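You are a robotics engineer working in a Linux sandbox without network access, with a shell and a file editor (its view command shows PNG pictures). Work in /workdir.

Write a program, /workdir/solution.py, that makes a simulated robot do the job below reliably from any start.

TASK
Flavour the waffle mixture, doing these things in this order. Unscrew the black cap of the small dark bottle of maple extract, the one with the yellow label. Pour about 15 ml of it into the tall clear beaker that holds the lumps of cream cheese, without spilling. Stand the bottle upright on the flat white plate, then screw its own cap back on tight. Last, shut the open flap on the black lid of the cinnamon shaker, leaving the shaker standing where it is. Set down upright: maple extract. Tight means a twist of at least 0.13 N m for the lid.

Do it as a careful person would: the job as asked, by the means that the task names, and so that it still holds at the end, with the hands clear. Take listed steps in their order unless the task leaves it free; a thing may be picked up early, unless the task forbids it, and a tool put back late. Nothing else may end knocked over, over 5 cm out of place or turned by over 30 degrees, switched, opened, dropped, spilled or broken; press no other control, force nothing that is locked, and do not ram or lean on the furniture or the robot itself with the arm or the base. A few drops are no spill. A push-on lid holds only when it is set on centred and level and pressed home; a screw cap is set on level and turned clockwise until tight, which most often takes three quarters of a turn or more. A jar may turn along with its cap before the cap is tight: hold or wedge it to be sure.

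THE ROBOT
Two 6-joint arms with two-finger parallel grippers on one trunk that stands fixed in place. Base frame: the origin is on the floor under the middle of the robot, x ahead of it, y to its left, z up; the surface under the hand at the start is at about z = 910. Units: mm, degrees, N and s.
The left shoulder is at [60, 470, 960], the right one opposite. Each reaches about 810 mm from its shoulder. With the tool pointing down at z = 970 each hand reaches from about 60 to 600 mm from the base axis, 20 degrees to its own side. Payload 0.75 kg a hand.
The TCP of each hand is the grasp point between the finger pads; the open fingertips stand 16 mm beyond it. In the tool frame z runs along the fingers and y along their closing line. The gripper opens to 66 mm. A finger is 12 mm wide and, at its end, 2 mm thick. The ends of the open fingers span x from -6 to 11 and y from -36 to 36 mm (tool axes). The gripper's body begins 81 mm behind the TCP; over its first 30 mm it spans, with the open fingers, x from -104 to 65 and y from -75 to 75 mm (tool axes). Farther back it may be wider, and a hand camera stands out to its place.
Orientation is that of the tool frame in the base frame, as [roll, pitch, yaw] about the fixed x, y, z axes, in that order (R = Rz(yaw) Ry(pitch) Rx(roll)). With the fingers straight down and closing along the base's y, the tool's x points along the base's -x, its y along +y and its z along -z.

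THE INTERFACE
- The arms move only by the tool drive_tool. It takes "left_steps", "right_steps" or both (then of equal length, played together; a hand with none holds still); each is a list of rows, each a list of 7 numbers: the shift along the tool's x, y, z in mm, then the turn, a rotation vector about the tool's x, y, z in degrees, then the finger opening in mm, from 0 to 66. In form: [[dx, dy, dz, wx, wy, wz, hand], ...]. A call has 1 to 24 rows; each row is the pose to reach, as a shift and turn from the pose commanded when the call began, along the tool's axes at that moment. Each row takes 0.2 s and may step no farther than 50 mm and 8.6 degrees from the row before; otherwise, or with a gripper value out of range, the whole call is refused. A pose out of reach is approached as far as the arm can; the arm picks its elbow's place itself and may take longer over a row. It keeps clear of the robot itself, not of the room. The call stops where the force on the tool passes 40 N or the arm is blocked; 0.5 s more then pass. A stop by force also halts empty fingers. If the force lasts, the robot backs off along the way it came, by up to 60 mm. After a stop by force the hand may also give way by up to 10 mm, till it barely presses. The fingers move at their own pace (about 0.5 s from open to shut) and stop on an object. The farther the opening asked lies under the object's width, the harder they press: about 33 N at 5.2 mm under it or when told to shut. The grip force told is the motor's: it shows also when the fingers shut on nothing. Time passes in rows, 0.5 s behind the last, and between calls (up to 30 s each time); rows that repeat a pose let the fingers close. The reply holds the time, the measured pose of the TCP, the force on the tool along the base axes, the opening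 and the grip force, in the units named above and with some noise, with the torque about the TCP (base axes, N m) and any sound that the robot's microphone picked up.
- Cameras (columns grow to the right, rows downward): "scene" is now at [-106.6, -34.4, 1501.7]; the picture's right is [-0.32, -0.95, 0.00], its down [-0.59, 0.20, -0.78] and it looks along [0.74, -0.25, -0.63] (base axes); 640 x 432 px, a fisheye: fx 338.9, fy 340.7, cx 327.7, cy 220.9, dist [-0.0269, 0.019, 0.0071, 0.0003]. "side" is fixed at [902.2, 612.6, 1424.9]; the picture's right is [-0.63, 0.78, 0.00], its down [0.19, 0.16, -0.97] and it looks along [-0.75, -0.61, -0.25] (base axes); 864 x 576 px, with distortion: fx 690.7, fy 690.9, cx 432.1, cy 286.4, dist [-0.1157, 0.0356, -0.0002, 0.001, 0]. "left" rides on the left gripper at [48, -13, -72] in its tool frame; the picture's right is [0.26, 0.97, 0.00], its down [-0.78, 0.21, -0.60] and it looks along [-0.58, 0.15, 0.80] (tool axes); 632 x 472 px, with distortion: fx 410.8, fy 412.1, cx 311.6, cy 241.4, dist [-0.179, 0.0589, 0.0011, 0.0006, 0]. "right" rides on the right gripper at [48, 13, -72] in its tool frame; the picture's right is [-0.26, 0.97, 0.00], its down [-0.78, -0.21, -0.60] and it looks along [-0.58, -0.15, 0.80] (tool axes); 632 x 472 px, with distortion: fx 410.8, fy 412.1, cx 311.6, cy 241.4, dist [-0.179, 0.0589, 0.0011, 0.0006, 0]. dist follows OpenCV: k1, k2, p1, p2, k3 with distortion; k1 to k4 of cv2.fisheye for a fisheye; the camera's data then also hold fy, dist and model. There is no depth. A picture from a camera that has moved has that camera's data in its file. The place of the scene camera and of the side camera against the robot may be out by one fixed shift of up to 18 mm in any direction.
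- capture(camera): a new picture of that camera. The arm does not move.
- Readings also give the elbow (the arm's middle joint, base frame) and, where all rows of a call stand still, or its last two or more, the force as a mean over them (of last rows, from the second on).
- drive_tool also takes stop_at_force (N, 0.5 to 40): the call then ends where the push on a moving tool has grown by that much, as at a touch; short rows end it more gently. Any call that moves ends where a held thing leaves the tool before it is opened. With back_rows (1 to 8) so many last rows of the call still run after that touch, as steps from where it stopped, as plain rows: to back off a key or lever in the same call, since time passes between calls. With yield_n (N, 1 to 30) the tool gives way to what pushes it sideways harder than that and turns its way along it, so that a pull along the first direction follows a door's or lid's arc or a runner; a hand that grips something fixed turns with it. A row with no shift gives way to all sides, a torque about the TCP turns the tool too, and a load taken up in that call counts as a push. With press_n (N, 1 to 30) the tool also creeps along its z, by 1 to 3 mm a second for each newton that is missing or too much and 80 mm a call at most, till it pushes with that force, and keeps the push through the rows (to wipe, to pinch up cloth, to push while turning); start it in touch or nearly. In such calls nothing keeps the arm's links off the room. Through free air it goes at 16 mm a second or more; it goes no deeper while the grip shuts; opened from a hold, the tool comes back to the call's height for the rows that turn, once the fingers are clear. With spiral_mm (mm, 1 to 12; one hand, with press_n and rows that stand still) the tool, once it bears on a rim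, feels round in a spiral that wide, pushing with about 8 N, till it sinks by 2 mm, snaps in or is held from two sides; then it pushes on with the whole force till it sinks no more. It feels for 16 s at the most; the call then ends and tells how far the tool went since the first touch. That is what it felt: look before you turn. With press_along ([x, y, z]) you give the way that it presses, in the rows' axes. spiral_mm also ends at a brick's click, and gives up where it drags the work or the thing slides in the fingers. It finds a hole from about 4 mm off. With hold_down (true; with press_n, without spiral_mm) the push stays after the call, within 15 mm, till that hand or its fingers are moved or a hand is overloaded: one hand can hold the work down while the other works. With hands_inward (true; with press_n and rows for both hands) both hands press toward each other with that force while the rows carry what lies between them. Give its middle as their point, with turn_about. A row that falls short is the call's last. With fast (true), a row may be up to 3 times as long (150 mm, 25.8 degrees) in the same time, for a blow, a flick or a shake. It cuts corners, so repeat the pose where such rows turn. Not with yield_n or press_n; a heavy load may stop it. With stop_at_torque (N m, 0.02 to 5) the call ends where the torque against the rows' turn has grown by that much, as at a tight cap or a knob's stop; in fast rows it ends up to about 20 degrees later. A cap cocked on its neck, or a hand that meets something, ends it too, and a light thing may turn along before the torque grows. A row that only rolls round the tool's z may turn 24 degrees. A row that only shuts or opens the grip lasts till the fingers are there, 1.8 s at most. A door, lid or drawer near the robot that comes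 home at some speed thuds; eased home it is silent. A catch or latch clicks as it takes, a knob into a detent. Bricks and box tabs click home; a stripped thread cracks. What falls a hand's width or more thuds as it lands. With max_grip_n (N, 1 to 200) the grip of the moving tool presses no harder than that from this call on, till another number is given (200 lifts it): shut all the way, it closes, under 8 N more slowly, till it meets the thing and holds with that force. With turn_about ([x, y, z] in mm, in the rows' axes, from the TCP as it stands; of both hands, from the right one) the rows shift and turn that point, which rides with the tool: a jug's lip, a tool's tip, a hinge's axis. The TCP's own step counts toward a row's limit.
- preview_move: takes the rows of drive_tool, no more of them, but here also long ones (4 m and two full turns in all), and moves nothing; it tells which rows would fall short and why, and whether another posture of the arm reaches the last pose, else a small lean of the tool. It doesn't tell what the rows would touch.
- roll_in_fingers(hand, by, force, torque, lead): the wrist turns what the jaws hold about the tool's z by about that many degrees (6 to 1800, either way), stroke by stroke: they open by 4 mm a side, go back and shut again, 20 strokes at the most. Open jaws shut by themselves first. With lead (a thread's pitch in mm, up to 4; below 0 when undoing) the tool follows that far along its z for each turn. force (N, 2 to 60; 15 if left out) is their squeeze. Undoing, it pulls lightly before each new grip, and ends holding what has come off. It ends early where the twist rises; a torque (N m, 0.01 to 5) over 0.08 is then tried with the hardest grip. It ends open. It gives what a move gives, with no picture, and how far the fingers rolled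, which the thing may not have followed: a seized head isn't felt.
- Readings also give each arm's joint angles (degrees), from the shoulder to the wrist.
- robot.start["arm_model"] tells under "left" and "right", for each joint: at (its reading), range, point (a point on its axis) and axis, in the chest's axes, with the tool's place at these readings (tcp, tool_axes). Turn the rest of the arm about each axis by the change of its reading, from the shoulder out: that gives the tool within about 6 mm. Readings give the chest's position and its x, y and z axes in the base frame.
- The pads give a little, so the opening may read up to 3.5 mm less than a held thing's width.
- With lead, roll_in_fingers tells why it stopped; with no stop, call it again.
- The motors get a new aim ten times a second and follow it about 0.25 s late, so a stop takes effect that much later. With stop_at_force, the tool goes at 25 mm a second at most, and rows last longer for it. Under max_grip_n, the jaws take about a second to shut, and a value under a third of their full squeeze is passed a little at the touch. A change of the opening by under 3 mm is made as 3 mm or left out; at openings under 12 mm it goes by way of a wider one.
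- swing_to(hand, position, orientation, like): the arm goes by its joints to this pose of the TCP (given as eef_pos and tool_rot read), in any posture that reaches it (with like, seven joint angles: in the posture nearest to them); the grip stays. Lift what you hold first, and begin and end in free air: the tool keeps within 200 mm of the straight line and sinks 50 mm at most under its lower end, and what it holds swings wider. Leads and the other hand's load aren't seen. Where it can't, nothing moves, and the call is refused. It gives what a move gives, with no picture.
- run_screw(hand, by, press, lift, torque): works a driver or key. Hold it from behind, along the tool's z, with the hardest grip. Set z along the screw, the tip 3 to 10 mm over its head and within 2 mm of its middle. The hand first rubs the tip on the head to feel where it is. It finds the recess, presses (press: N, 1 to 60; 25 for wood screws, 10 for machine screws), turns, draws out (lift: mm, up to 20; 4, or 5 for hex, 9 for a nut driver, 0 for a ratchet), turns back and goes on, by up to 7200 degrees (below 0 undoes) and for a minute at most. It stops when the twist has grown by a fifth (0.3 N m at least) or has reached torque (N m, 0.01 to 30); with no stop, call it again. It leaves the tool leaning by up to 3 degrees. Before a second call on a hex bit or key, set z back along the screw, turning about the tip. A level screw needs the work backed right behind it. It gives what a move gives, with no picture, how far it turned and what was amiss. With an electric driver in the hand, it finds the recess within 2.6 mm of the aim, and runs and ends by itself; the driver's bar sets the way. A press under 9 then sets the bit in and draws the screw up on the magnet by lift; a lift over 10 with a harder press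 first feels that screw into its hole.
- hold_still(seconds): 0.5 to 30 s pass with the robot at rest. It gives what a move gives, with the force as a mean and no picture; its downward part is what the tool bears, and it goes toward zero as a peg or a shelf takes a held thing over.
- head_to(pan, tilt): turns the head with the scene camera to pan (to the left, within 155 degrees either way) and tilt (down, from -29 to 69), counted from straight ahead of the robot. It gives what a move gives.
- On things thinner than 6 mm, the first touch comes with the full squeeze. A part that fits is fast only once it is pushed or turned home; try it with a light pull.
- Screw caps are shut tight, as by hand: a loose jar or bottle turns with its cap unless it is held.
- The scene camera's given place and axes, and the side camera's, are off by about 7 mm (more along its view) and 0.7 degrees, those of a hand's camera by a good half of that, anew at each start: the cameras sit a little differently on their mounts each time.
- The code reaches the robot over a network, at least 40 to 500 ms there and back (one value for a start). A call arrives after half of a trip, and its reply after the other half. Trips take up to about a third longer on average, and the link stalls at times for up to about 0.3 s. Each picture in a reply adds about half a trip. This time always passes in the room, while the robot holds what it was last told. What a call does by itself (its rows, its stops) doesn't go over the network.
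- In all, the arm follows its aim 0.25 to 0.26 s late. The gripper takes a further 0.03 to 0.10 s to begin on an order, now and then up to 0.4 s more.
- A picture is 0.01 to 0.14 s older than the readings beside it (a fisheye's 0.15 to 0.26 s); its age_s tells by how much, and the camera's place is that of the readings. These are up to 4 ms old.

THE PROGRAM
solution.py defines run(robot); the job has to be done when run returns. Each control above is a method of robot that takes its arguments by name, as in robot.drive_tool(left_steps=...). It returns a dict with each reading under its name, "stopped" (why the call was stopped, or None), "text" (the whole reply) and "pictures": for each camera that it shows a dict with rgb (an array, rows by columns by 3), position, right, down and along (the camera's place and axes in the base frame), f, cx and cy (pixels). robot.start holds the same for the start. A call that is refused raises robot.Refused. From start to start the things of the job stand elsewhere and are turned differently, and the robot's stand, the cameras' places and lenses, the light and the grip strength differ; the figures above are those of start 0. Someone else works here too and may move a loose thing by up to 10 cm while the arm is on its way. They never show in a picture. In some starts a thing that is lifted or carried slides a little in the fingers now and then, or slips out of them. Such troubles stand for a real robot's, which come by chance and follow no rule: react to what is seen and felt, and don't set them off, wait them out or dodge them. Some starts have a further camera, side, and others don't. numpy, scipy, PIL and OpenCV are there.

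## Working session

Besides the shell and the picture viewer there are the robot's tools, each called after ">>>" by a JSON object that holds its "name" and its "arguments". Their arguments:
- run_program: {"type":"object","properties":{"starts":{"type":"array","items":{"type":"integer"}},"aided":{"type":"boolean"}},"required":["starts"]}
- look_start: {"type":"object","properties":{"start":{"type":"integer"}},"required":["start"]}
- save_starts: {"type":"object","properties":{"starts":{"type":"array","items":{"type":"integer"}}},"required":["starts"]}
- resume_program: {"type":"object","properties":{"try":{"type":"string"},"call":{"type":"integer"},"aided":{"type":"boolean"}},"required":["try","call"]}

Start 0 reads:
clock: 0.0
left_eef_pos: [300.6, 470.2, 1157.8]
left_tool_rot: [180.0, -0.4, 179.9]
left_force: [-0.2, -0.1, -0.1]
left_wrist_torque: [-0.02, -0.03, -0.04]
left_finger_gap: 66.0
left_grip_force: 0.1
left_joint angles: [-0.1, -19.2, 0.0, 90.8, 0.0, 108.9, -0.3]
left_elbow: [17.1, 469.9, 1262.9]
right_eef_pos: [300.5, -470.1, 1158.4]
right_tool_rot: [-179.9, -0.3, -179.8]
right_force: [-0.2, -0.4, 0.2]
right_wrist_torque: [-0.04, -0.01, -0.03]
right_finger_gap: 66.0
right_grip_force: 0.1
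right_joint angles: [0.1, -19.3, 0.0, 90.7, -0.1, 108.9, -0.2]
right_elbow: [17.1, -469.8, 1263.0]
chest position: [0.0, -0.3, 959.9]
chest axes: [[1.0, 0.0, 0.0], [0.0, 1.0, 0.0], [0.0, 0.0, 1.0]]
head pan, tilt: [-18.9, 38.8]
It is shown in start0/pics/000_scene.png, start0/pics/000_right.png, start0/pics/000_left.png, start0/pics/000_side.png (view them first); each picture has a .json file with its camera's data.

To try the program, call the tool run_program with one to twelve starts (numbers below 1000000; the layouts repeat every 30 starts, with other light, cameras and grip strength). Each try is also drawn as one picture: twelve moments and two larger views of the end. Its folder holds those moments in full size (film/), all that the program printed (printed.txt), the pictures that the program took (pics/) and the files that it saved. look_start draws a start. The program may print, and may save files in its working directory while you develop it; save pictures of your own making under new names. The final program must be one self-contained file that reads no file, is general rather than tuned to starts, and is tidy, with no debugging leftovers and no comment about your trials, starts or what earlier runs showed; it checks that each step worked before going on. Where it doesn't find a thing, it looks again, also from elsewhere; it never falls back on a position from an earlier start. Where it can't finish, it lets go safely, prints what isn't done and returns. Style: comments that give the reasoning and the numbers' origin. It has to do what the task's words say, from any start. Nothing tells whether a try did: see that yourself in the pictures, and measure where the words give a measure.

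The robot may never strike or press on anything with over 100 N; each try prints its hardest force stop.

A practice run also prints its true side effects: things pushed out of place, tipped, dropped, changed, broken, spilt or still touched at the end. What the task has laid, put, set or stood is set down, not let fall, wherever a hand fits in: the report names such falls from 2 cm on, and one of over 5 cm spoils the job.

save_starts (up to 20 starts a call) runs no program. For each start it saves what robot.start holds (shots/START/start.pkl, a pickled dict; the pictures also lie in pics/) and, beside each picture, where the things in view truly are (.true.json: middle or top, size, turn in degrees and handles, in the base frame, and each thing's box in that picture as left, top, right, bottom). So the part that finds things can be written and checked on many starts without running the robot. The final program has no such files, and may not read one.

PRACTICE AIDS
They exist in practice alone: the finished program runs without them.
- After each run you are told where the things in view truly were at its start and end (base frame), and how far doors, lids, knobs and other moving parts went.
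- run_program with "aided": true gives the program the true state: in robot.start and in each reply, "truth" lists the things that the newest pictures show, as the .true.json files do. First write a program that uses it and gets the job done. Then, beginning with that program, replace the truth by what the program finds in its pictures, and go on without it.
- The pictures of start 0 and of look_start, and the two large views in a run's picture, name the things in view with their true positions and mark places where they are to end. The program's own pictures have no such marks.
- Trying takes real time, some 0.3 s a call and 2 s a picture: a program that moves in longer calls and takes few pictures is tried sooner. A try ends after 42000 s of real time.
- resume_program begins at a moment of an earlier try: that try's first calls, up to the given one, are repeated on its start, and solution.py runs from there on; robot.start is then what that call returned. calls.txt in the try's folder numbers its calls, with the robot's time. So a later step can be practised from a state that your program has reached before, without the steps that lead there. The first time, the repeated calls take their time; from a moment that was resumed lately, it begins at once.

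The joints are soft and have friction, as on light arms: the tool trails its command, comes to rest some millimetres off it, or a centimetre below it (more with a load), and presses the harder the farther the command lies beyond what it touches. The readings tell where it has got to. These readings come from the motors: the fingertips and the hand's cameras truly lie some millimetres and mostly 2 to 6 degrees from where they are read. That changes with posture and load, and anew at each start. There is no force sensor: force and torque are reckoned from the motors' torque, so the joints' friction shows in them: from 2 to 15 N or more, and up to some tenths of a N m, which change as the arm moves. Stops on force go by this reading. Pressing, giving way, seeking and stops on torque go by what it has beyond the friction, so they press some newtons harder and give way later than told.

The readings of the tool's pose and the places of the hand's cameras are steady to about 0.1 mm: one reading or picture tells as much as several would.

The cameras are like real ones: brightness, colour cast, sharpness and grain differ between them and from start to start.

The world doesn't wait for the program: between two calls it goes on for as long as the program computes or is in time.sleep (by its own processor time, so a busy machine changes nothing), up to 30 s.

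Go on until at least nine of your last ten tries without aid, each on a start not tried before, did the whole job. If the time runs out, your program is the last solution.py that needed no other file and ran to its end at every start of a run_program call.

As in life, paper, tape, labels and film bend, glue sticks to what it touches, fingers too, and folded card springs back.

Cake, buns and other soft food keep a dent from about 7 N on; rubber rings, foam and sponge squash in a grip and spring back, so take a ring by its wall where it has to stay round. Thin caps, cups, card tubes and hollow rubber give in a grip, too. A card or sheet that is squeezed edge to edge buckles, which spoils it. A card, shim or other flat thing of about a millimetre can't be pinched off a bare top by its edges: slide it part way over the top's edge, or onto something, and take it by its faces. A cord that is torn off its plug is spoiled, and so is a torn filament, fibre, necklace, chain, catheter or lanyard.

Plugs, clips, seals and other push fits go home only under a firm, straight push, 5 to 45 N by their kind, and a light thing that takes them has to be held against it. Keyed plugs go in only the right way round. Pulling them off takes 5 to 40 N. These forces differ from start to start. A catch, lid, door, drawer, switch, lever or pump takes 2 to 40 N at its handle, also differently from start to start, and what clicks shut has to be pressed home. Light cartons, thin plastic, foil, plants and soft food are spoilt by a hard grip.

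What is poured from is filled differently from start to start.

```bash
cd /workdir; ls -laR . | head -50; for f in start0/pics/*.json; do echo $f; cat $f; echo; done; nproc; free -g; python3 -c "import cv2, numpy, scipy; print(cv2.__version__, numpy.__version__, scipy.__version__)"; pip list 2>/dev/null
```

```text
.:
total 16
drwxr-xr-x  4 agent agent 4096 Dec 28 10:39 .
drwxr-xr-x 22 root  root  4096 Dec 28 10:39 ..
drwxr-xr-x  2 agent agent 4096 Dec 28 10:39 pics
drwxr-xr-x  3 agent agent 4096 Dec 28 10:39 start0

./pics:
total 8
drwxr-xr-x 2 agent agent 4096 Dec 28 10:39 .
drwxr-xr-x 4 agent agent 4096 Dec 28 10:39 ..

./start0:
total 12
drwxr-xr-x 3 agent agent 4096 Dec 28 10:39 .
drwxr-xr-x 4 agent agent 4096 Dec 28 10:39 ..
drwxr-xr-x 2 agent agent 4096 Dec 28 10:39 pics

./start0/pics:
total 1880
drwxr-xr-x 2 agent agent   4096 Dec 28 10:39 .
drwxr-xr-x 3 agent agent   4096 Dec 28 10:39 ..
-rw-r--r-- 1 agent agent    273 Jan  1  1970 000_left.json
-rw-r--r-- 1 agent agent 374677 Jan  1  1970 000_left.png
-rw-r--r-- 1 agent agent    274 Jan  1  1970 000_right.json
-rw-r--r-- 1 agent agent 390428 Jan  1  1970 000_right.png
-rw-r--r-- 1 agent agent    273 Jan  1  1970 000_scene.json
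-rw-r--r-- 1 agent agent 414201 Jan  1  1970 000_scene.png
-rw-r--r-- 1 agent agent    273 Jan  1  1970 000_side.json
-rw-r--r-- 1 agent agent 710995 Jan  1  1970 000_side.png
start0/pics/000_left.json
{"position": [252.4, 457.8, 1230.7], "right": [-0.2538, 0.9672, 0.0018], "down": [0.7806, 0.2038, 0.5909], "along": [0.5711, 0.1513, -0.8068], "f": 410.8, "cx": 311.6, "cy": 241.4, "fy": 412.1, "dist": [-0.179, 0.0589, 0.0011, 0.0006, 0], "model": "radial", "age_s": 0.047}
start0/pics/000_right.json
{"position": [252.3, -458.2, 1230.4], "right": [0.253, 0.9675, -0.0021], "down": [0.7803, -0.2027, 0.5917], "along": [0.572, -0.1514, -0.8062], "f": 410.8, "cx": 311.6, "cy": 241.4, "fy": 412.1, "dist": [-0.179, 0.0589, 0.0011, 0.0006, 0], "model": "radial", "age_s": 0.044}
start0/pics/000_scene.json
{"position": [-106.6, -34.4, 1501.7], "right": [-0.3239, -0.9461, 0.0], "down": [-0.5926, 0.2029, -0.7795], "along": [0.7375, -0.2525, -0.6264], "f": 338.9, "cx": 327.7, "cy": 220.9, "fy": 340.7, "dist": [-0.0269, 0.019, 0.0071, 0.0003], "model": "fisheye", "age_s": 0.186}
start0/pics/000_side.json
{"position": [902.2, 612.6, 1424.9], "right": [-0.6285, 0.7778, 0.0], "down": [0.193, 0.1559, -0.9687], "along": [-0.7535, -0.6088, -0.2481], "f": 690.7, "cx": 432.1, "cy": 286.4, "fy": 690.9, "dist": [-0.1157, 0.0356, -0.0002, 0.001, 0], "model": "radial", "age_s": 0.081}
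2
               total        used        free      shared  buff/cache   available
Mem:               3           0           3           0           0           3
Swap:              0           0           0
4.12.0 2.3.5 1.16.1
```

View /workdir/start0/pics/000_scene.png

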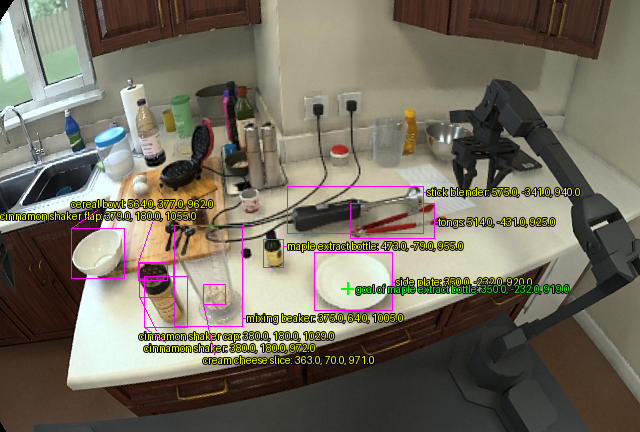

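View /workdir/start0/pics/000_right.png

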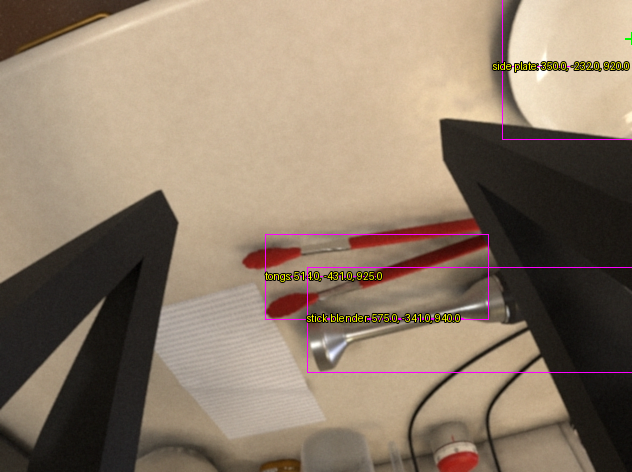

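View /workdir/start0/pics/000_left.png

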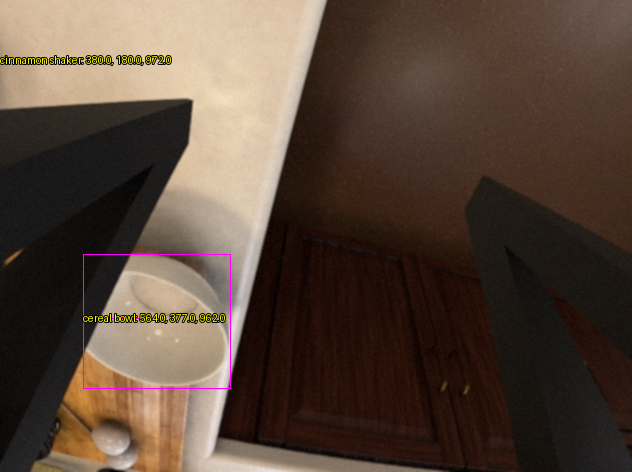

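View /workdir/start0/pics/000_side.png

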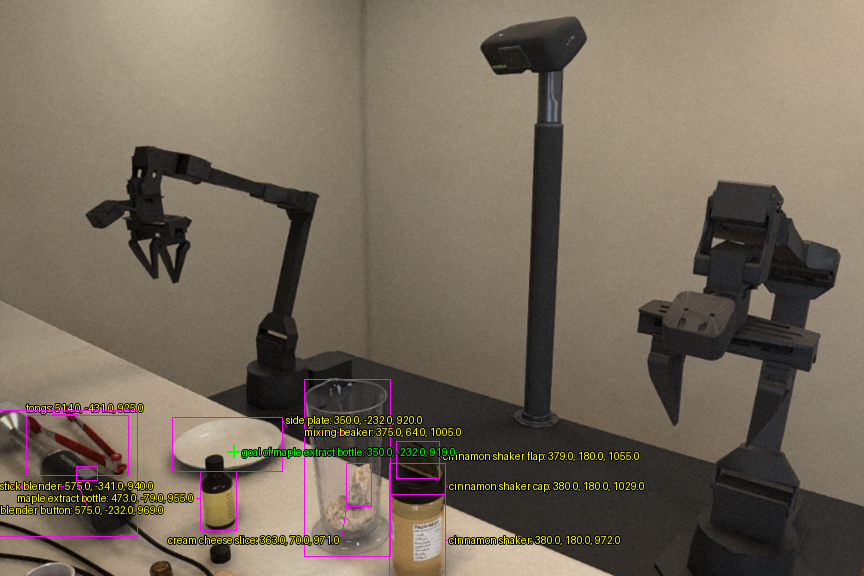

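>>> {"name": "save_starts", "arguments": {"starts": [0,1,2,3,4,5,6,7,8,9,10,11,12,13,14,15,16,17,18,19]}}

```text
shots/0: start.pkl, pics/000_scene.true.json, pics/000_right.true.json, pics/000_left.true.json, pics/000_side.true.json
shots/1: start.pkl, pics/000_scene.true.json, pics/000_right.true.json, pics/000_left.true.json, pics/000_side.true.json
shots/2: start.pkl, pics/000_scene.true.json, pics/000_right.true.json, pics/000_left.true.json, pics/000_side.true.json
shots/3: start.pkl, pics/000_scene.true.json, pics/000_right.true.json, pics/000_left.true.json, pics/000_side.true.json
shots/4: start.pkl, pics/000_scene.true.json, pics/000_right.true.json, pics/000_left.true.json, pics/000_side.true.json
shots/5: start.pkl, pics/000_scene.true.json, pics/000_right.true.json, pics/000_left.true.json, pics/000_side.true.json
shots/6: start.pkl, pics/000_scene.true.json, pics/000_right.true.json, pics/000_left.true.json, pics/000_side.true.json
shots/7: start.pkl, pics/000_scene.true.json, pics/000_right.true.json, pics/000_left.true.json, pics/000_side.true.json
shots/8: start.pkl, pics/000_scene.true.json, pics/000_right.true.json, pics/000_left.true.json, pics/000_side.true.json
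shots/9: start.pkl, pics/000_scene.true.json, pics/000_right.true.json, pics/000_left.true.json, pics/000_side.true.json
shots/10: start.pkl, pics/000_scene.true.json, pics/000_right.true.json, pics/000_left.true.json, pics/000_side.true.json
shots/11: start.pkl, pics/000_scene.true.json, pics/000_right.true.json, pics/000_left.true.json, pics/000_side.true.json
shots/12: start.pkl, pics/000_scene.true.json, pics/000_right.true.json, pics/000_left.true.json, pics/000_side.true.json
shots/13: start.pkl, pics/000_scene.true.json, pics/000_right.true.json, pics/000_left.true.json, pics/000_side.true.json
shots/14: start.pkl, pics/000_scene.true.json, pics/000_right.true.json, pics/000_left.true.json, pics/000_side.true.json
shots/15: start.pkl, pics/000_scene.true.json, pics/000_right.true.json, pics/000_left.true.json, pics/000_side.true.json
shots/16: start.pkl, pics/000_scene.true.json, pics/000_right.true.json, pics/000_left.true.json, pics/000_side.true.json
shots/17: start.pkl, pics/000_scene.true.json, pics/000_right.true.json, pics/000_left.true.json, pics/000_side.true.json
shots/18: start.pkl, pics/000_scene.true.json, pics/000_right.true.json, pics/000_left.true.json, pics/000_side.true.json
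shots/19: start.pkl, pics/000_scene.true.json, pics/000_right.true.json, pics/000_left.true.json, pics/000_side.true.json
```

```bash
cd /workdir; ls -la shots/0 shots/0/pics; python3 -c "
import pickle,json
s=pickle.load(open('shots/0/start.pkl','rb'))
for k,v in s.items():
    if k=='pictures':
        for c,p in v.items():
            print(c,{kk:(vv.shape if kk=='rgb' else vv) for kk,vv in p.items()})
    else: print(k,':',v)
"; for f in shots/0/pics/*.true.json; do echo $f; cat $f; echo; done
```

```text
shots/0:
total 4036
drwxr-xr-x  3 agent agent    4096 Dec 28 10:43 .
drwxr-xr-x 22 agent agent    4096 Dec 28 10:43 ..
drwxr-xr-x  2 agent agent    4096 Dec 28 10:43 pics
-rw-r--r--  1 agent agent 4117770 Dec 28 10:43 start.pkl

shots/0/pics:
total 1964
drwxr-xr-x 2 agent agent   4096 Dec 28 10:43 .
drwxr-xr-x 3 agent agent   4096 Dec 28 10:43 ..
-rw-r--r-- 1 agent agent    273 Jan  1  1970 000_left.json
-rw-r--r-- 1 agent agent 400715 Jan  1  1970 000_left.png
-rw-r--r-- 1 agent agent   1832 Jan  1  1970 000_left.true.json
-rw-r--r-- 1 agent agent    274 Jan  1  1970 000_right.json
-rw-r--r-- 1 agent agent 409734 Jan  1  1970 000_right.png
-rw-r--r-- 1 agent agent   1865 Jan  1  1970 000_right.true.json
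-rw-r--r-- 1 agent agent    273 Jan  1  1970 000_scene.json
-rw-r--r-- 1 agent agent 405715 Jan  1  1970 000_scene.png
-rw-r--r-- 1 agent agent   2067 Jan  1  1970 000_scene.true.json
-rw-r--r-- 1 agent agent    273 Jan  1  1970 000_side.json
-rw-r--r-- 1 agent agent 743933 Jan  1  1970 000_side.png
-rw-r--r-- 1 agent agent   2064 Jan  1  1970 000_side.true.json
stopped : None
text : clock: 0.0
left_eef_pos: [300.6, 470.2, 1157.8]
left_tool_rot: [180.0, -0.4, 179.9]
left_force: [-0.2, -0.1, -0.1]
left_wrist_torque: [-0.02, -0.03, -0.04]
left_finger_gap: 66.0
left_grip_force: 0.1
left_joint angles: [-0.1, -19.2, 0.0, 90.8, 0.0, 108.9, -0.3]
left_elbow: [17.1, 469.9, 1262.9]
right_eef_pos: [300.5, -470.1, 1158.4]
right_tool_rot: [-179.9, -0.3, -179.8]
right_force: [-0.2, -0.4, 0.2]
right_wrist_torque: [-0.04, -0.01, -0.03]
right_finger_gap: 66.0
right_grip_force: 0.1
right_joint angles: [0.1, -19.3, 0.0, 90.7, -0.1, 108.9, -0.2]
right_elbow: [17.1, -469.8, 1263.0]
chest position: [0.0, -0.3, 959.9]
chest axes: [[1.0, 0.0, 0.0], [0.0, 1.0, 0.0], [0.0, 0.0, 1.0]]
head pan, tilt: [-18.9, 38.8]
clock : 0.0
left_eef_pos : [300.6, 470.2, 1157.8]
left_tool_rot : [180.0, -0.4, 179.9]
left_force : [-0.2, -0.1, -0.1]
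left_wrist_torque : [-0.02, -0.03, -0.04]
left_finger_gap : 66.0
left_grip_force : 0.1
left_joint angles : [-0.1, -19.2, 0.0, 90.8, 0.0, 108.9, -0.3]
left_elbow : [17.1, 469.9, 1262.9]
right_eef_pos : [300.5, -470.1, 1158.4]
right_tool_rot : [-179.9, -0.3, -179.8]
right_force : [-0.2, -0.4, 0.2]
right_wrist_torque : [-0.04, -0.01, -0.03]
right_finger_gap : 66.0
right_grip_force : 0.1
right_joint angles : [0.1, -19.3, 0.0, 90.7, -0.1, 108.9, -0.2]
right_elbow : [17.1, -469.8, 1263.0]
chest position : [0.0, -0.3, 959.9]
chest axes : [[1.0, 0.0, 0.0], [0.0, 1.0, 0.0], [0.0, 0.0, 1.0]]
head pan, tilt : [-18.9, 38.8]
scene {'position': array([-106.6,  -34.4, 1501.7]), 'right': array([-0.3239, -0.9461,  0.    ]), 'down': array([-0.5926,  0.2029, -0.7795]), 'along': array([ 0.7375, -0.2525, -0.6264]), 'f': 338.9, 'cx': 327.7, 'cy': 220.9, 'fy': 340.7, 'dist': array([-0.0269,  0.019 ,  0.0071,  0.0003]), 'model': 'fisheye', 'age_s': 0.186, 'rgb': (432, 640, 3)}
right {'position': array([ 252.3, -458.2, 1230.4]), 'right': array([ 0.253 ,  0.9675, -0.0021]), 'down': array([ 0.7803, -0.2027,  0.5917]), 'along': array([ 0.572 , -0.1514, -0.8062]), 'f': 410.8, 'cx': 311.6, 'cy': 241.4, 'fy': 412.1, 'dist': array([-0.179 ,  0.0589,  0.0011,  0.0006,  0.    ]), 'model': 'radial', 'age_s': 0.044, 'rgb': (472, 632, 3)}
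left {'position': array([ 252.4,  457.8, 1230.7]), 'right': array([-0.2538,  0.9672,  0.0018]), 'down': array([0.7806, 0.2038, 0.5909]), 'along': array([ 0.5711,  0.1513, -0.8068]), 'f': 410.8, 'cx': 311.6, 'cy': 241.4, 'fy': 412.1, 'dist': array([-0.179 ,  0.0589,  0.0011,  0.0006,  0.    ]), 'model': 'radial', 'age_s': 0.047, 'rgb': (472, 632, 3)}
side {'position': array([ 902.2,  612.6, 1424.9]), 'right': array([-0.6285,  0.7778,  0.    ]), 'down': array([ 0.193 ,  0.1559, -0.9687]), 'along': array([-0.7535, -0.6088, -0.2481]), 'f': 690.7, 'cx': 432.1, 'cy': 286.4, 'fy': 690.9, 'dist': array([-0.1157,  0.0356, -0.0002,  0.001 ,  0.    ]), 'model': 'radial', 'age_s': 0.081, 'rgb': (576, 864, 3)}
arm_model : {'left': {'at': [-0.1, -19.25, 0.0, 90.8, 0.04, 108.88, -0.25], 'range': [[-175.0, 175.0], [-104.0, 70.0], [0.0, 0.0], [2.0, 178.0], [-175.0, 175.0], [-105.0, 126.0], [-175.0, 175.0]], 'point': [[60.0, 470.0, -48.0], [60.0, 470.0, 0.0], [60.0, 470.0, 0.0], [17.3, 469.9, 302.9], [207.1, 470.3, 366.1], [301.9, 470.4, 397.8], [301.1, 470.4, 293.0]], 'axis': [[0.0, 0.0, -1.0], [-0.0018, 1.0, 0.0], [0.0, 0.0, 0.0], [-0.0018, 1.0, 0.0], [-0.9486, -0.0017, -0.3164], [-0.0016, 1.0, -0.0006], [0.0076, 0.0006, 1.0]], 'slides': [False, False, False, False, False, False, False], 'tcp': [300.5, 470.3, 198.0], 'tool_axes': [[-1.0, 0.0021, 0.0068], [0.0021, 1.0, -0.0007], [-0.0068, -0.0006, -1.0]]}, 'right': {'at': [0.05, -19.27, 0.0, 90.75, -0.05, 108.89, -0.2], 'range': [[-175.0, 175.0], [-104.0, 70.0], [0.0, 0.0], [2.0, 178.0], [-175.0, 175.0], [-105.0, 126.0], [-175.0, 175.0]], 'point': [[60.0, -470.0, -48.1], [60.0, -470.0, 0.0], [60.0, -470.0, 0.0], [17.2, -470.0, 302.8], [206.9, -469.9, 366.4], [301.7, -469.8, 398.1], [301.0, -469.9, 293.4]], 'axis': [[0.0, 0.0, 1.0], [-0.0009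, 1.0, 0.0], [0.0, 0.0, 0.0], [-0.0009, 1.0, 0.0], [0.9482, 0.0009, 0.3176], [-0.0006, 1.0, -0.0009], [-0.0065, -0.0009, -1.0]], 'slides': [False, False, False, False, False, False, False], 'tcp': [300.5, -470.0, 198.4], 'tool_axes': [[-1.0, -0.0033, 0.0057], [-0.0033, 1.0, -0.0009], [-0.0057, -0.0009, -1.0]]}}
shots/0/pics/000_left.true.json
{"time_s": 0.0, "things": [{"name": "maple extract bottle", "centre": [473.0, -79.0, 955.0], "size": [40.0, 40.0, 91.0], "yaw": -17.0, "tilt": 0, "foot_top_z": [910.0, 1001.0]}, {"name": "mixing beaker", "centre": [375.0, 64.0, 1005.0], "size": [108.0, 100.0, 190.0], "yaw": -117.0, "tilt": 0, "foot_top_z": [910.0, 1100.0]}, {"name": "side plate", "centre": [350.0, -232.0, 920.0], "size": [170.0, 167.0, 20.0], "yaw": 100.0, "tilt": 0, "foot_top_z": [910.0, 930.0]}, {"name": "cinnamon shaker flap", "centre": [379.0, 180.0, 1055.0], "handles": [[378.0, 180.0, 1074.0]], "moves": "turns", "axis": [0.0, 1.0, 0.0], "pivot": [380.0, 180.0, 1041.0], "now": 88.0, "shut_open": [0.0, 110.0]}, {"name": "tongs", "centre": [514.0, -431.0, 925.0], "size": [269.0, 45.0, 30.0], "yaw": -90.0, "tilt": 0, "foot_top_z": [910.0, 940.0], "handles": [[499.0, -399.0, 925.0]]}, {"name": "cinnamon shaker cap", "centre": [380.0, 180.0, 1029.0], "size": [62.0, 62.0, 24.0], "yaw": -90.0, "tilt": 0, "foot_top_z": [1016.0, 1041.0]}, {"name": "cereal bowl", "centre": [564.0, 377.0, 962.0], "size": [150.0, 148.0, 68.0], "yaw": -90.0, "tilt": 0, "foot_top_z": [928.0, 996.0], "box": [83, 254, 230, 388]}, {"name": "cinnamon shaker", "centre": [380.0, 180.0, 972.0], "size": [63.0, 61.0, 124.0], "yaw": -90.0, "tilt": 0, "foot_top_z": [910.0, 1034.0], "box": [-17, 39, -6, 83]}, {"name": "stick blender", "centre": [575.0, -341.0, 940.0], "size": [61.0, 61.0, 368.0], "yaw":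 -90.0, "tilt": 90, "foot_top_z": [910.0, 971.0]}, {"name": "blender button", "centre": [575.0, -232.0, 969.0], "moves": "slides", "axis": [0.0, 0.0, -1.0], "now": -0.0, "shut_open": [0.0, 3.0]}, {"name": "cream cheese slice", "centre": [363.0, 70.0, 971.0], "corners": [[385.0, 71.0, 962.0], [371.0, 91.0, 979.0], [341.0, 70.0, 984.0], [349.0, 50.0, 965.0]], "top_z": 995.0}]}
shots/0/pics/000_right.true.json
{"time_s": 0.0, "things": [{"name": "maple extract bottle", "centre": [473.0, -79.0, 955.0], "size": [40.0, 40.0, 91.0], "yaw": -17.0, "tilt": 0, "foot_top_z": [910.0, 1001.0]}, {"name": "mixing beaker", "centre": [375.0, 64.0, 1005.0], "size": [108.0, 100.0, 190.0], "yaw": -117.0, "tilt": 0, "foot_top_z": [910.0, 1100.0]}, {"name": "side plate", "centre": [350.0, -232.0, 920.0], "size": [170.0, 167.0, 20.0], "yaw": 100.0, "tilt": 0, "foot_top_z": [910.0, 930.0], "box": [502, -11, 644, 139]}, {"name": "cinnamon shaker flap", "centre": [379.0, 180.0, 1055.0], "handles": [[378.0, 180.0, 1074.0]], "moves": "turns", "axis": [0.0, 1.0, 0.0], "pivot": [380.0, 180.0, 1041.0], "now": 88.0, "shut_open": [0.0, 110.0]}, {"name": "tongs", "centre": [514.0, -431.0, 925.0], "size": [269.0, 45.0, 30.0], "yaw": -90.0, "tilt": 0, "foot_top_z": [910.0, 940.0], "handles": [[499.0, -399.0, 925.0]], "box": [265, 234, 488, 319]}, {"name": "cinnamon shaker cap", "centre": [380.0, 180.0, 1029.0], "size": [62.0, 62.0, 24.0], "yaw": -90.0, "tilt": 0, "foot_top_z": [1016.0, 1041.0]}, {"name": "cereal bowl", "centre": [564.0, 377.0, 962.0], "size": [150.0, 148.0, 68.0], "yaw": -90.0, "tilt": 0, "foot_top_z": [928.0, 996.0]}, {"name": "cinnamon shaker", "centre": [380.0, 180.0, 972.0], "size": [63.0, 61.0, 124.0], "yaw": -90.0, "tilt": 0, "foot_top_z": [910.0, 1034.0]}, {"name": "stick blender",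 "centre": [575.0, -341.0, 940.0], "size": [61.0, 61.0, 368.0], "yaw": -90.0, "tilt": 90, "foot_top_z": [910.0, 971.0], "box": [307, 267, 636, 372]}, {"name": "blender button", "centre": [575.0, -232.0, 969.0], "moves": "slides", "axis": [0.0, 0.0, -1.0], "now": -0.0, "shut_open": [0.0, 3.0]}, {"name": "cream cheese slice", "centre": [363.0, 70.0, 971.0], "corners": [[385.0, 71.0, 962.0], [371.0, 91.0, 979.0], [341.0, 70.0, 984.0], [349.0, 50.0, 965.0]], "top_z": 995.0}]}
shots/0/pics/000_scene.true.json
{"time_s": 0.0, "things": [{"name": "maple extract bottle", "centre": [473.0, -79.0, 955.0], "size": [40.0, 40.0, 91.0], "yaw": -17.0, "tilt": 0, "foot_top_z": [910.0, 1001.0], "box": [263, 239, 283, 267]}, {"name": "mixing beaker", "centre": [375.0, 64.0, 1005.0], "size": [108.0, 100.0, 190.0], "yaw": -117.0, "tilt": 0, "foot_top_z": [910.0, 1100.0], "box": [174, 225, 242, 326]}, {"name": "side plate", "centre": [350.0, -232.0, 920.0], "size": [170.0, 167.0, 20.0], "yaw": 100.0, "tilt": 0, "foot_top_z": [910.0, 930.0], "box": [314, 252, 392, 310]}, {"name": "cinnamon shaker flap", "centre": [379.0, 180.0, 1055.0], "handles": [[378.0, 180.0, 1074.0]], "moves": "turns", "axis": [0.0, 1.0, 0.0], "pivot": [380.0, 180.0, 1041.0], "now": 88.0, "shut_open": [0.0, 110.0], "box": [138, 262, 167, 280]}, {"name": "tongs", "centre": [514.0, -431.0, 925.0], "size": [269.0, 45.0, 30.0], "yaw": -90.0, "tilt": 0, "foot_top_z": [910.0, 940.0], "handles": [[499.0, -399.0, 925.0]], "box": [350, 203, 434, 238]}, {"name": "cinnamon shaker cap", "centre": [380.0, 180.0, 1029.0], "size": [62.0, 62.0, 24.0], "yaw": -90.0, "tilt": 0, "foot_top_z": [1016.0, 1041.0], "box": [139, 263, 173, 297]}, {"name": "cereal bowl", "centre": [564.0, 377.0, 962.0], "size": [150.0, 148.0, 68.0], "yaw": -90.0,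 "tilt": 0, "foot_top_z": [928.0, 996.0], "box": [71, 228, 124, 278]}, {"name": "cinnamon shaker", "centre": [380.0, 180.0, 972.0], "size": [63.0, 61.0, 124.0], "yaw": -90.0, "tilt": 0, "foot_top_z": [910.0, 1034.0], "box": [144, 276, 187, 327]}, {"name": "stick blender", "centre": [575.0, -341.0, 940.0], "size": [61.0, 61.0, 368.0], "yaw": -90.0, "tilt": 90, "foot_top_z": [910.0, 971.0], "box": [287, 186, 423, 233]}, {"name": "blender button", "centre": [575.0, -232.0, 969.0], "moves": "slides", "axis": [0.0, 0.0, -1.0], "now": -0.0, "shut_open": [0.0, 3.0]}, {"name": "cream cheese slice", "centre": [363.0, 70.0, 971.0], "corners": [[385.0, 71.0, 962.0], [371.0, 91.0, 979.0], [341.0, 70.0, 984.0], [349.0, 50.0, 965.0]], "top_z": 995.0, "box": [203, 284, 225, 304]}]}
shots/0/pics/000_side.true.json
{"time_s": 0.0, "things": [{"name": "maple extract bottle", "centre": [473.0, -79.0, 955.0], "size": [40.0, 40.0, 91.0], "yaw": -17.0, "tilt": 0, "foot_top_z": [910.0, 1001.0], "box": [200, 471, 236, 530]}, {"name": "mixing beaker", "centre": [375.0, 64.0, 1005.0], "size": [108.0, 100.0, 190.0], "yaw": -117.0, "tilt": 0, "foot_top_z": [910.0, 1100.0], "box": [304, 379, 390, 556]}, {"name": "side plate", "centre": [350.0, -232.0, 920.0], "size": [170.0, 167.0, 20.0], "yaw": 100.0, "tilt": 0, "foot_top_z": [910.0, 930.0], "box": [172, 417, 282, 471]}, {"name": "cinnamon shaker flap", "centre": [379.0, 180.0, 1055.0], "handles": [[378.0, 180.0, 1074.0]], "moves": "turns", "axis": [0.0, 1.0, 0.0], "pivot": [380.0, 180.0, 1041.0], "now": 88.0, "shut_open": [0.0, 110.0], "box": [396, 441, 439, 478]}, {"name": "tongs", "centre": [514.0, -431.0, 925.0], "size": [269.0, 45.0, 30.0], "yaw": -90.0, "tilt": 0, "foot_top_z": [910.0, 940.0], "handles": [[499.0, -399.0, 925.0]], "box": [26,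 415, 128, 475]}, {"name": "cinnamon shaker cap", "centre": [380.0, 180.0, 1029.0], "size": [62.0, 62.0, 24.0], "yaw": -90.0, "tilt": 0, "foot_top_z": [1016.0, 1041.0], "box": [389, 463, 445, 505]}, {"name": "cereal bowl", "centre": [564.0, 377.0, 962.0], "size": [150.0, 148.0, 68.0], "yaw": -90.0, "tilt": 0, "foot_top_z": [928.0, 996.0]}, {"name": "cinnamon shaker", "centre": [380.0, 180.0, 972.0], "size": [63.0, 61.0, 124.0], "yaw": -90.0, "tilt": 0, "foot_top_z": [910.0, 1034.0], "box": [389, 494, 445, 583]}, {"name": "stick blender", "centre": [575.0, -341.0, 940.0], "size": [61.0, 61.0, 368.0], "yaw": -90.0, "tilt": 90, "foot_top_z": [910.0, 971.0], "box": [-9, 410, 137, 536]}, {"name": "blender button", "centre": [575.0, -232.0, 969.0], "moves": "slides", "axis": [0.0, 0.0, -1.0], "now": -0.0, "shut_open": [0.0, 3.0], "box": [76, 466, 97, 480]}, {"name": "cream cheese slice", "centre": [363.0, 70.0, 971.0], "corners": [[385.0, 71.0, 962.0], [371.0, 91.0, 979.0], [341.0, 70.0, 984.0], [349.0, 50.0, 965.0]], "top_z": 995.0, "box": [346, 463, 371, 506]}]}
```

```bash
cd /workdir; cat > tab.py <<'E'
import pickle,json,sys,glob,os
for s in sorted(int(os.path.basename(p)) for p in glob.glob('shots/*')):
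    st=pickle.load(open(f'shots/{s}/start.pkl','rb'))
    T={}
    for f in glob.glob(f'shots/{s}/pics/*.true.json'):
        for t in json.load(open(f))['things']: T[t['name']]=t
    def c(n): 
        return ' '.join('%4d'%v for v in T[n]['centre']) if n in T else 'none'
    fl=T.get('cinnamon shaker flap',{})
    print(s,'B',c('maple extract bottle'),int(T['maple extract bottle']['yaw']),'|K',c('mixing beaker'),int(T['mixing beaker']['yaw']),'|P',c('side plate'),'|S',c('cinnamon shaker'),int(T['cinnamon shaker']['yaw']),fl.get('now'),'|',len(st['pictures']),st['head pan, tilt'],T['side plate']['foot_top_z'],[n for n in T if n not in ('maple extract bottle','mixing beaker','side plate','cinnamon shaker','cinnamon shaker cap','cinnamon shaker flap','tongs','stick blender','blender button','cereal bowl','cream cheese slice')])
E
python3 tab.py; python3 -c "
import cv2,numpy as np
ims=[cv2.imread(f'shots/{s}/pics/000_scene.png') for s in range(1,10)]
cv2.imwrite('m1.png',np.vstack([np.hstack(ims[i*3:i*3+3]) for i in range(3)]))
ims=[cv2.imread(f'shots/{s}/pics/000_scene.png') for s in range(10,19)]
cv2.imwrite('m2.png',np.vstack([np.hstack(ims[i*3:i*3+3]) for i in range(3)]))
"
```

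```text
0 B  473  -79  955 -17 |K  375   64 1005 -117 |P  350 -232  920 |S  380  180  972 -90 88.0 | 4 [-18.9, 38.8] [910.0, 930.0] []Traceback (most recent call last):
  File "/workdir/tab.py", line 10, in <module>
    print(s,'B',c('maple extract bottle'),int(T['maple extract bottle']['yaw']),'|K',c('mixing beaker'),int(T['mixing beaker']['yaw']),'|P',c('side plate'),'|S',c('cinnamon shaker'),int(T['cinnamon shaker']['yaw']),fl.get('now'),'|',len(st['pictures']),st['head pan, tilt'],T['side plate']['foot_top_z'],[n for n in T if n not in ('maple extract bottle','mixing beaker','side plate','cinnamon shaker','cinnamon shaker cap','cinnamon shaker flap','tongs','stick blender','blender button','cereal bowl','cream cheese slice')])
                                                                                                                                                                                          ~^^^^^^^^^^^^^^^^^^^
KeyError: 'cinnamon shaker'
```

View /workdir/m1.png

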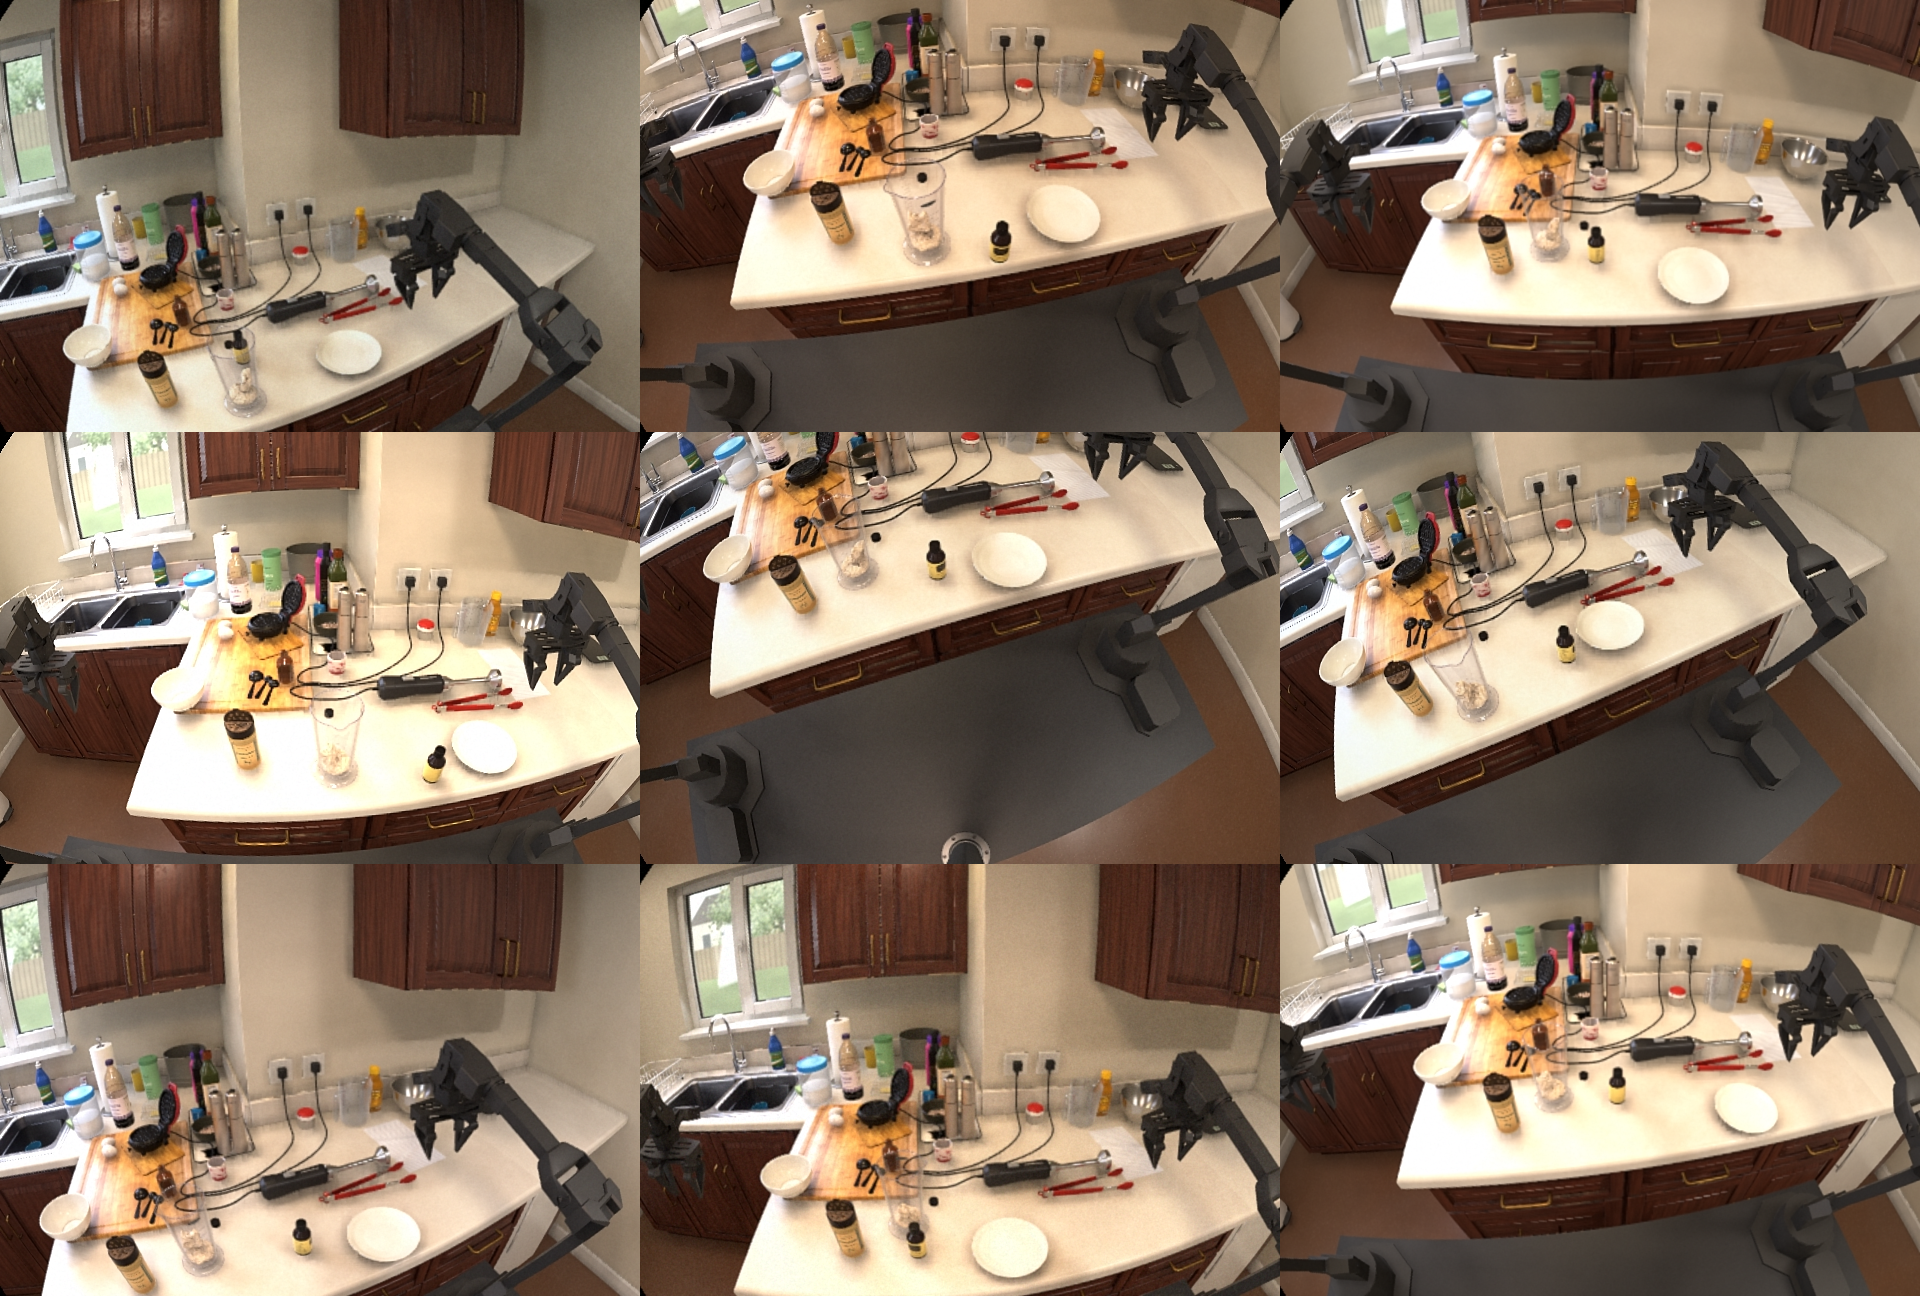

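```bash
cd /workdir; cat > tab.py <<'E'
import pickle,json,sys,glob,os
for s in sorted(int(os.path.basename(p)) for p in glob.glob('shots/*')):
    st=pickle.load(open(f'shots/{s}/start.pkl','rb'))
    T={}
    for f in glob.glob(f'shots/{s}/pics/*.true.json'):
        for t in json.load(open(f))['things']: T[t['name']]=t
    def c(n): 
        return (' '.join('%4d'%v for v in T[n]['centre'][:2])+' y%4d'%T[n].get('yaw',0)) if n in T else 'none'
    fl=T.get('cinnamon shaker flap',{})
    print(s,'B',c('maple extract bottle'),'|K',c('mixing beaker'),'|P',c('side plate'),'|S',c('cinnamon shaker cap'),fl.get('now'),'|',len(st['pictures']),T['side plate']['foot_top_z'][0],st['pictures']['scene']['position'],[n for n in T if n not in ('maple extract bottle','mixing beaker','side plate','cinnamon shaker','cinnamon shaker cap','cinnamon shaker flap','tongs','stick blender','blender button','cereal bowl','cream cheese slice')])
E
python3 tab.py; python3 -c "
import cv2,numpy as np
a=cv2.imread('shots/0/pics/000_side.png')[360:576,160:480]
cv2.imwrite('m1.png',cv2.resize(a,None,fx=4,fy=4,interpolation=cv2.INTER_CUBIC))
"
```

```text
0 B  473  -79 y -17 |K  375   64 y-117 |P  350 -232 y 100 |S  380  180 y -90 88.0 | 4 910.0 [-106.6  -34.4 1501.7] []
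1 B  551 -137 y  64 |K  419 -100 y   9 |P  445 -391 y 161 |S none 88.0 | 4 910.0 [-103.4  -54.2 1533.8] ['cream cheese lump', 'lid']
2 B  265 -144 y -91 |K  316    0 y 110 |P  335 -310 y-104 |S  380  180 y -90 88.0 | 4 910.0 [-114.6  -18.3 1482.6] ['lid']
3 B  457    2 y  72 |K  496  120 y   5 |P  385 -221 y  52 |S  430  230 y -90 88.0 | 4 910.0 [-103.8   -3.3 1496.3] []
4 B  296 -269 y  83 |K  340  -63 y-180 |P  345 -424 y -66 |S  380  130 y -90 88.0 | 4 910.0 [ -96.2   -8.6 1512.9] ['lid', 'left gadget drawer']
5 B  349 -127 y -50 |K  424   46 y  -7 |P  327 -289 y-146 |S  380  180 y -90 88.0 | 4 910.0 [-135.9  -24.4 1463. ] ['lid']
6 B  355 -183 y -11 |K  326   47 y-166 |P  390 -313 y  90 |S  380  180 y -90 88.0 | 4 910.0 [-123.1  -43.  1482.7] ['lid']
7 B  374 -193 y  -5 |K  416   36 y 116 |P  329 -374 y 100 |S  380  180 y -90 88.0 | 4 910.0 [-100.9  -46.9 1529. ] ['lid']
8 B  364   30 y-102 |K  450   46 y -90 |P  342 -172 y  19 |S  380  180 y -90 88.0 | 4 910.0 [ -92.8  -16.  1526.6] ['paper towel']
9 B  475 -138 y 114 |K  500   18 y 178 |P  376 -448 y  40 |S  430  130 y -90 88.0 | 4 910.0 [-105.2  -14.8 1495.6] ['lid']
10 B  368   -5 y  11 |K  474  -24 y -24 |P  414 -222 y-115 |S  430  130 y -90 88.0 | 4 910.0 [-110.3  -40.2 1498.8] []
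11 B  562  -35 y  61 |K  605  125 y  98 |P  535 -244 y 134 |S  580  280 y -90 88.0 | 4 910.0 [ -92.3  -28.8 1543.4] []
12 B  498 -167 y-158 |K  479  -65 y  83 |P  410 -331 y  -4 |S  430  130 y -90 88.0 | 4 910.0 [-103.9  -55.3 1533.8] ['lid']
13 B  299 -184 y  91 |K  370  -47 y -70 |P  347 -331 y  28 |S  380  130 y -90 88.0 | 4 910.0 [-128.3  -45.3 1478.4] ['lid', 'left gadget drawer']
14 B  419 -144 y -23 |K  382   33 y-138 |P  400 -334 y -30 |S  430  180 y -90 88.0 | 4 910.0 [-117.4  -30.4 1483.1] ['lid']
15 B  540 -167 y 131 |K  403  -79 y 164 |P  460 -373 y-148 |S  480   80 y -90 88.0 | 4 910.0 [-103.6  -25.8 1502.6] ['lid']
16 B  457  -51 y -75 |K  410  200 y 118 |P  402 -225 y  35 |S  430  330 y -90 88.0 | 4 910.0 [-120.1   19.2 1476.3] ['cream cheese lump', 'blender beater disc']
17 B  313 -133 y 116 |K  428   -2 y-163 |P  434 -389 y -98 |S  430  130 y -90 88.0 | 4 910.0 [-104.     6.1 1496. ] ['lid']
18 B  278  -71 y  92 |K  416    4 y -69 |P  379 -323 y -84 |S  380  180 y -90 88.0 | 4 910.0 [-122.5   -3.3 1471.5] ['blender beater disc', 'lid']
19 B  420   98 y -37 |K  544  172 y  51 |P  485 -251 y -15 |S  530  330 y -90 88.0 | 4 910.0 [ -93.6  -29.5 1535.1] ['lid', 'cream cheese lump']
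```

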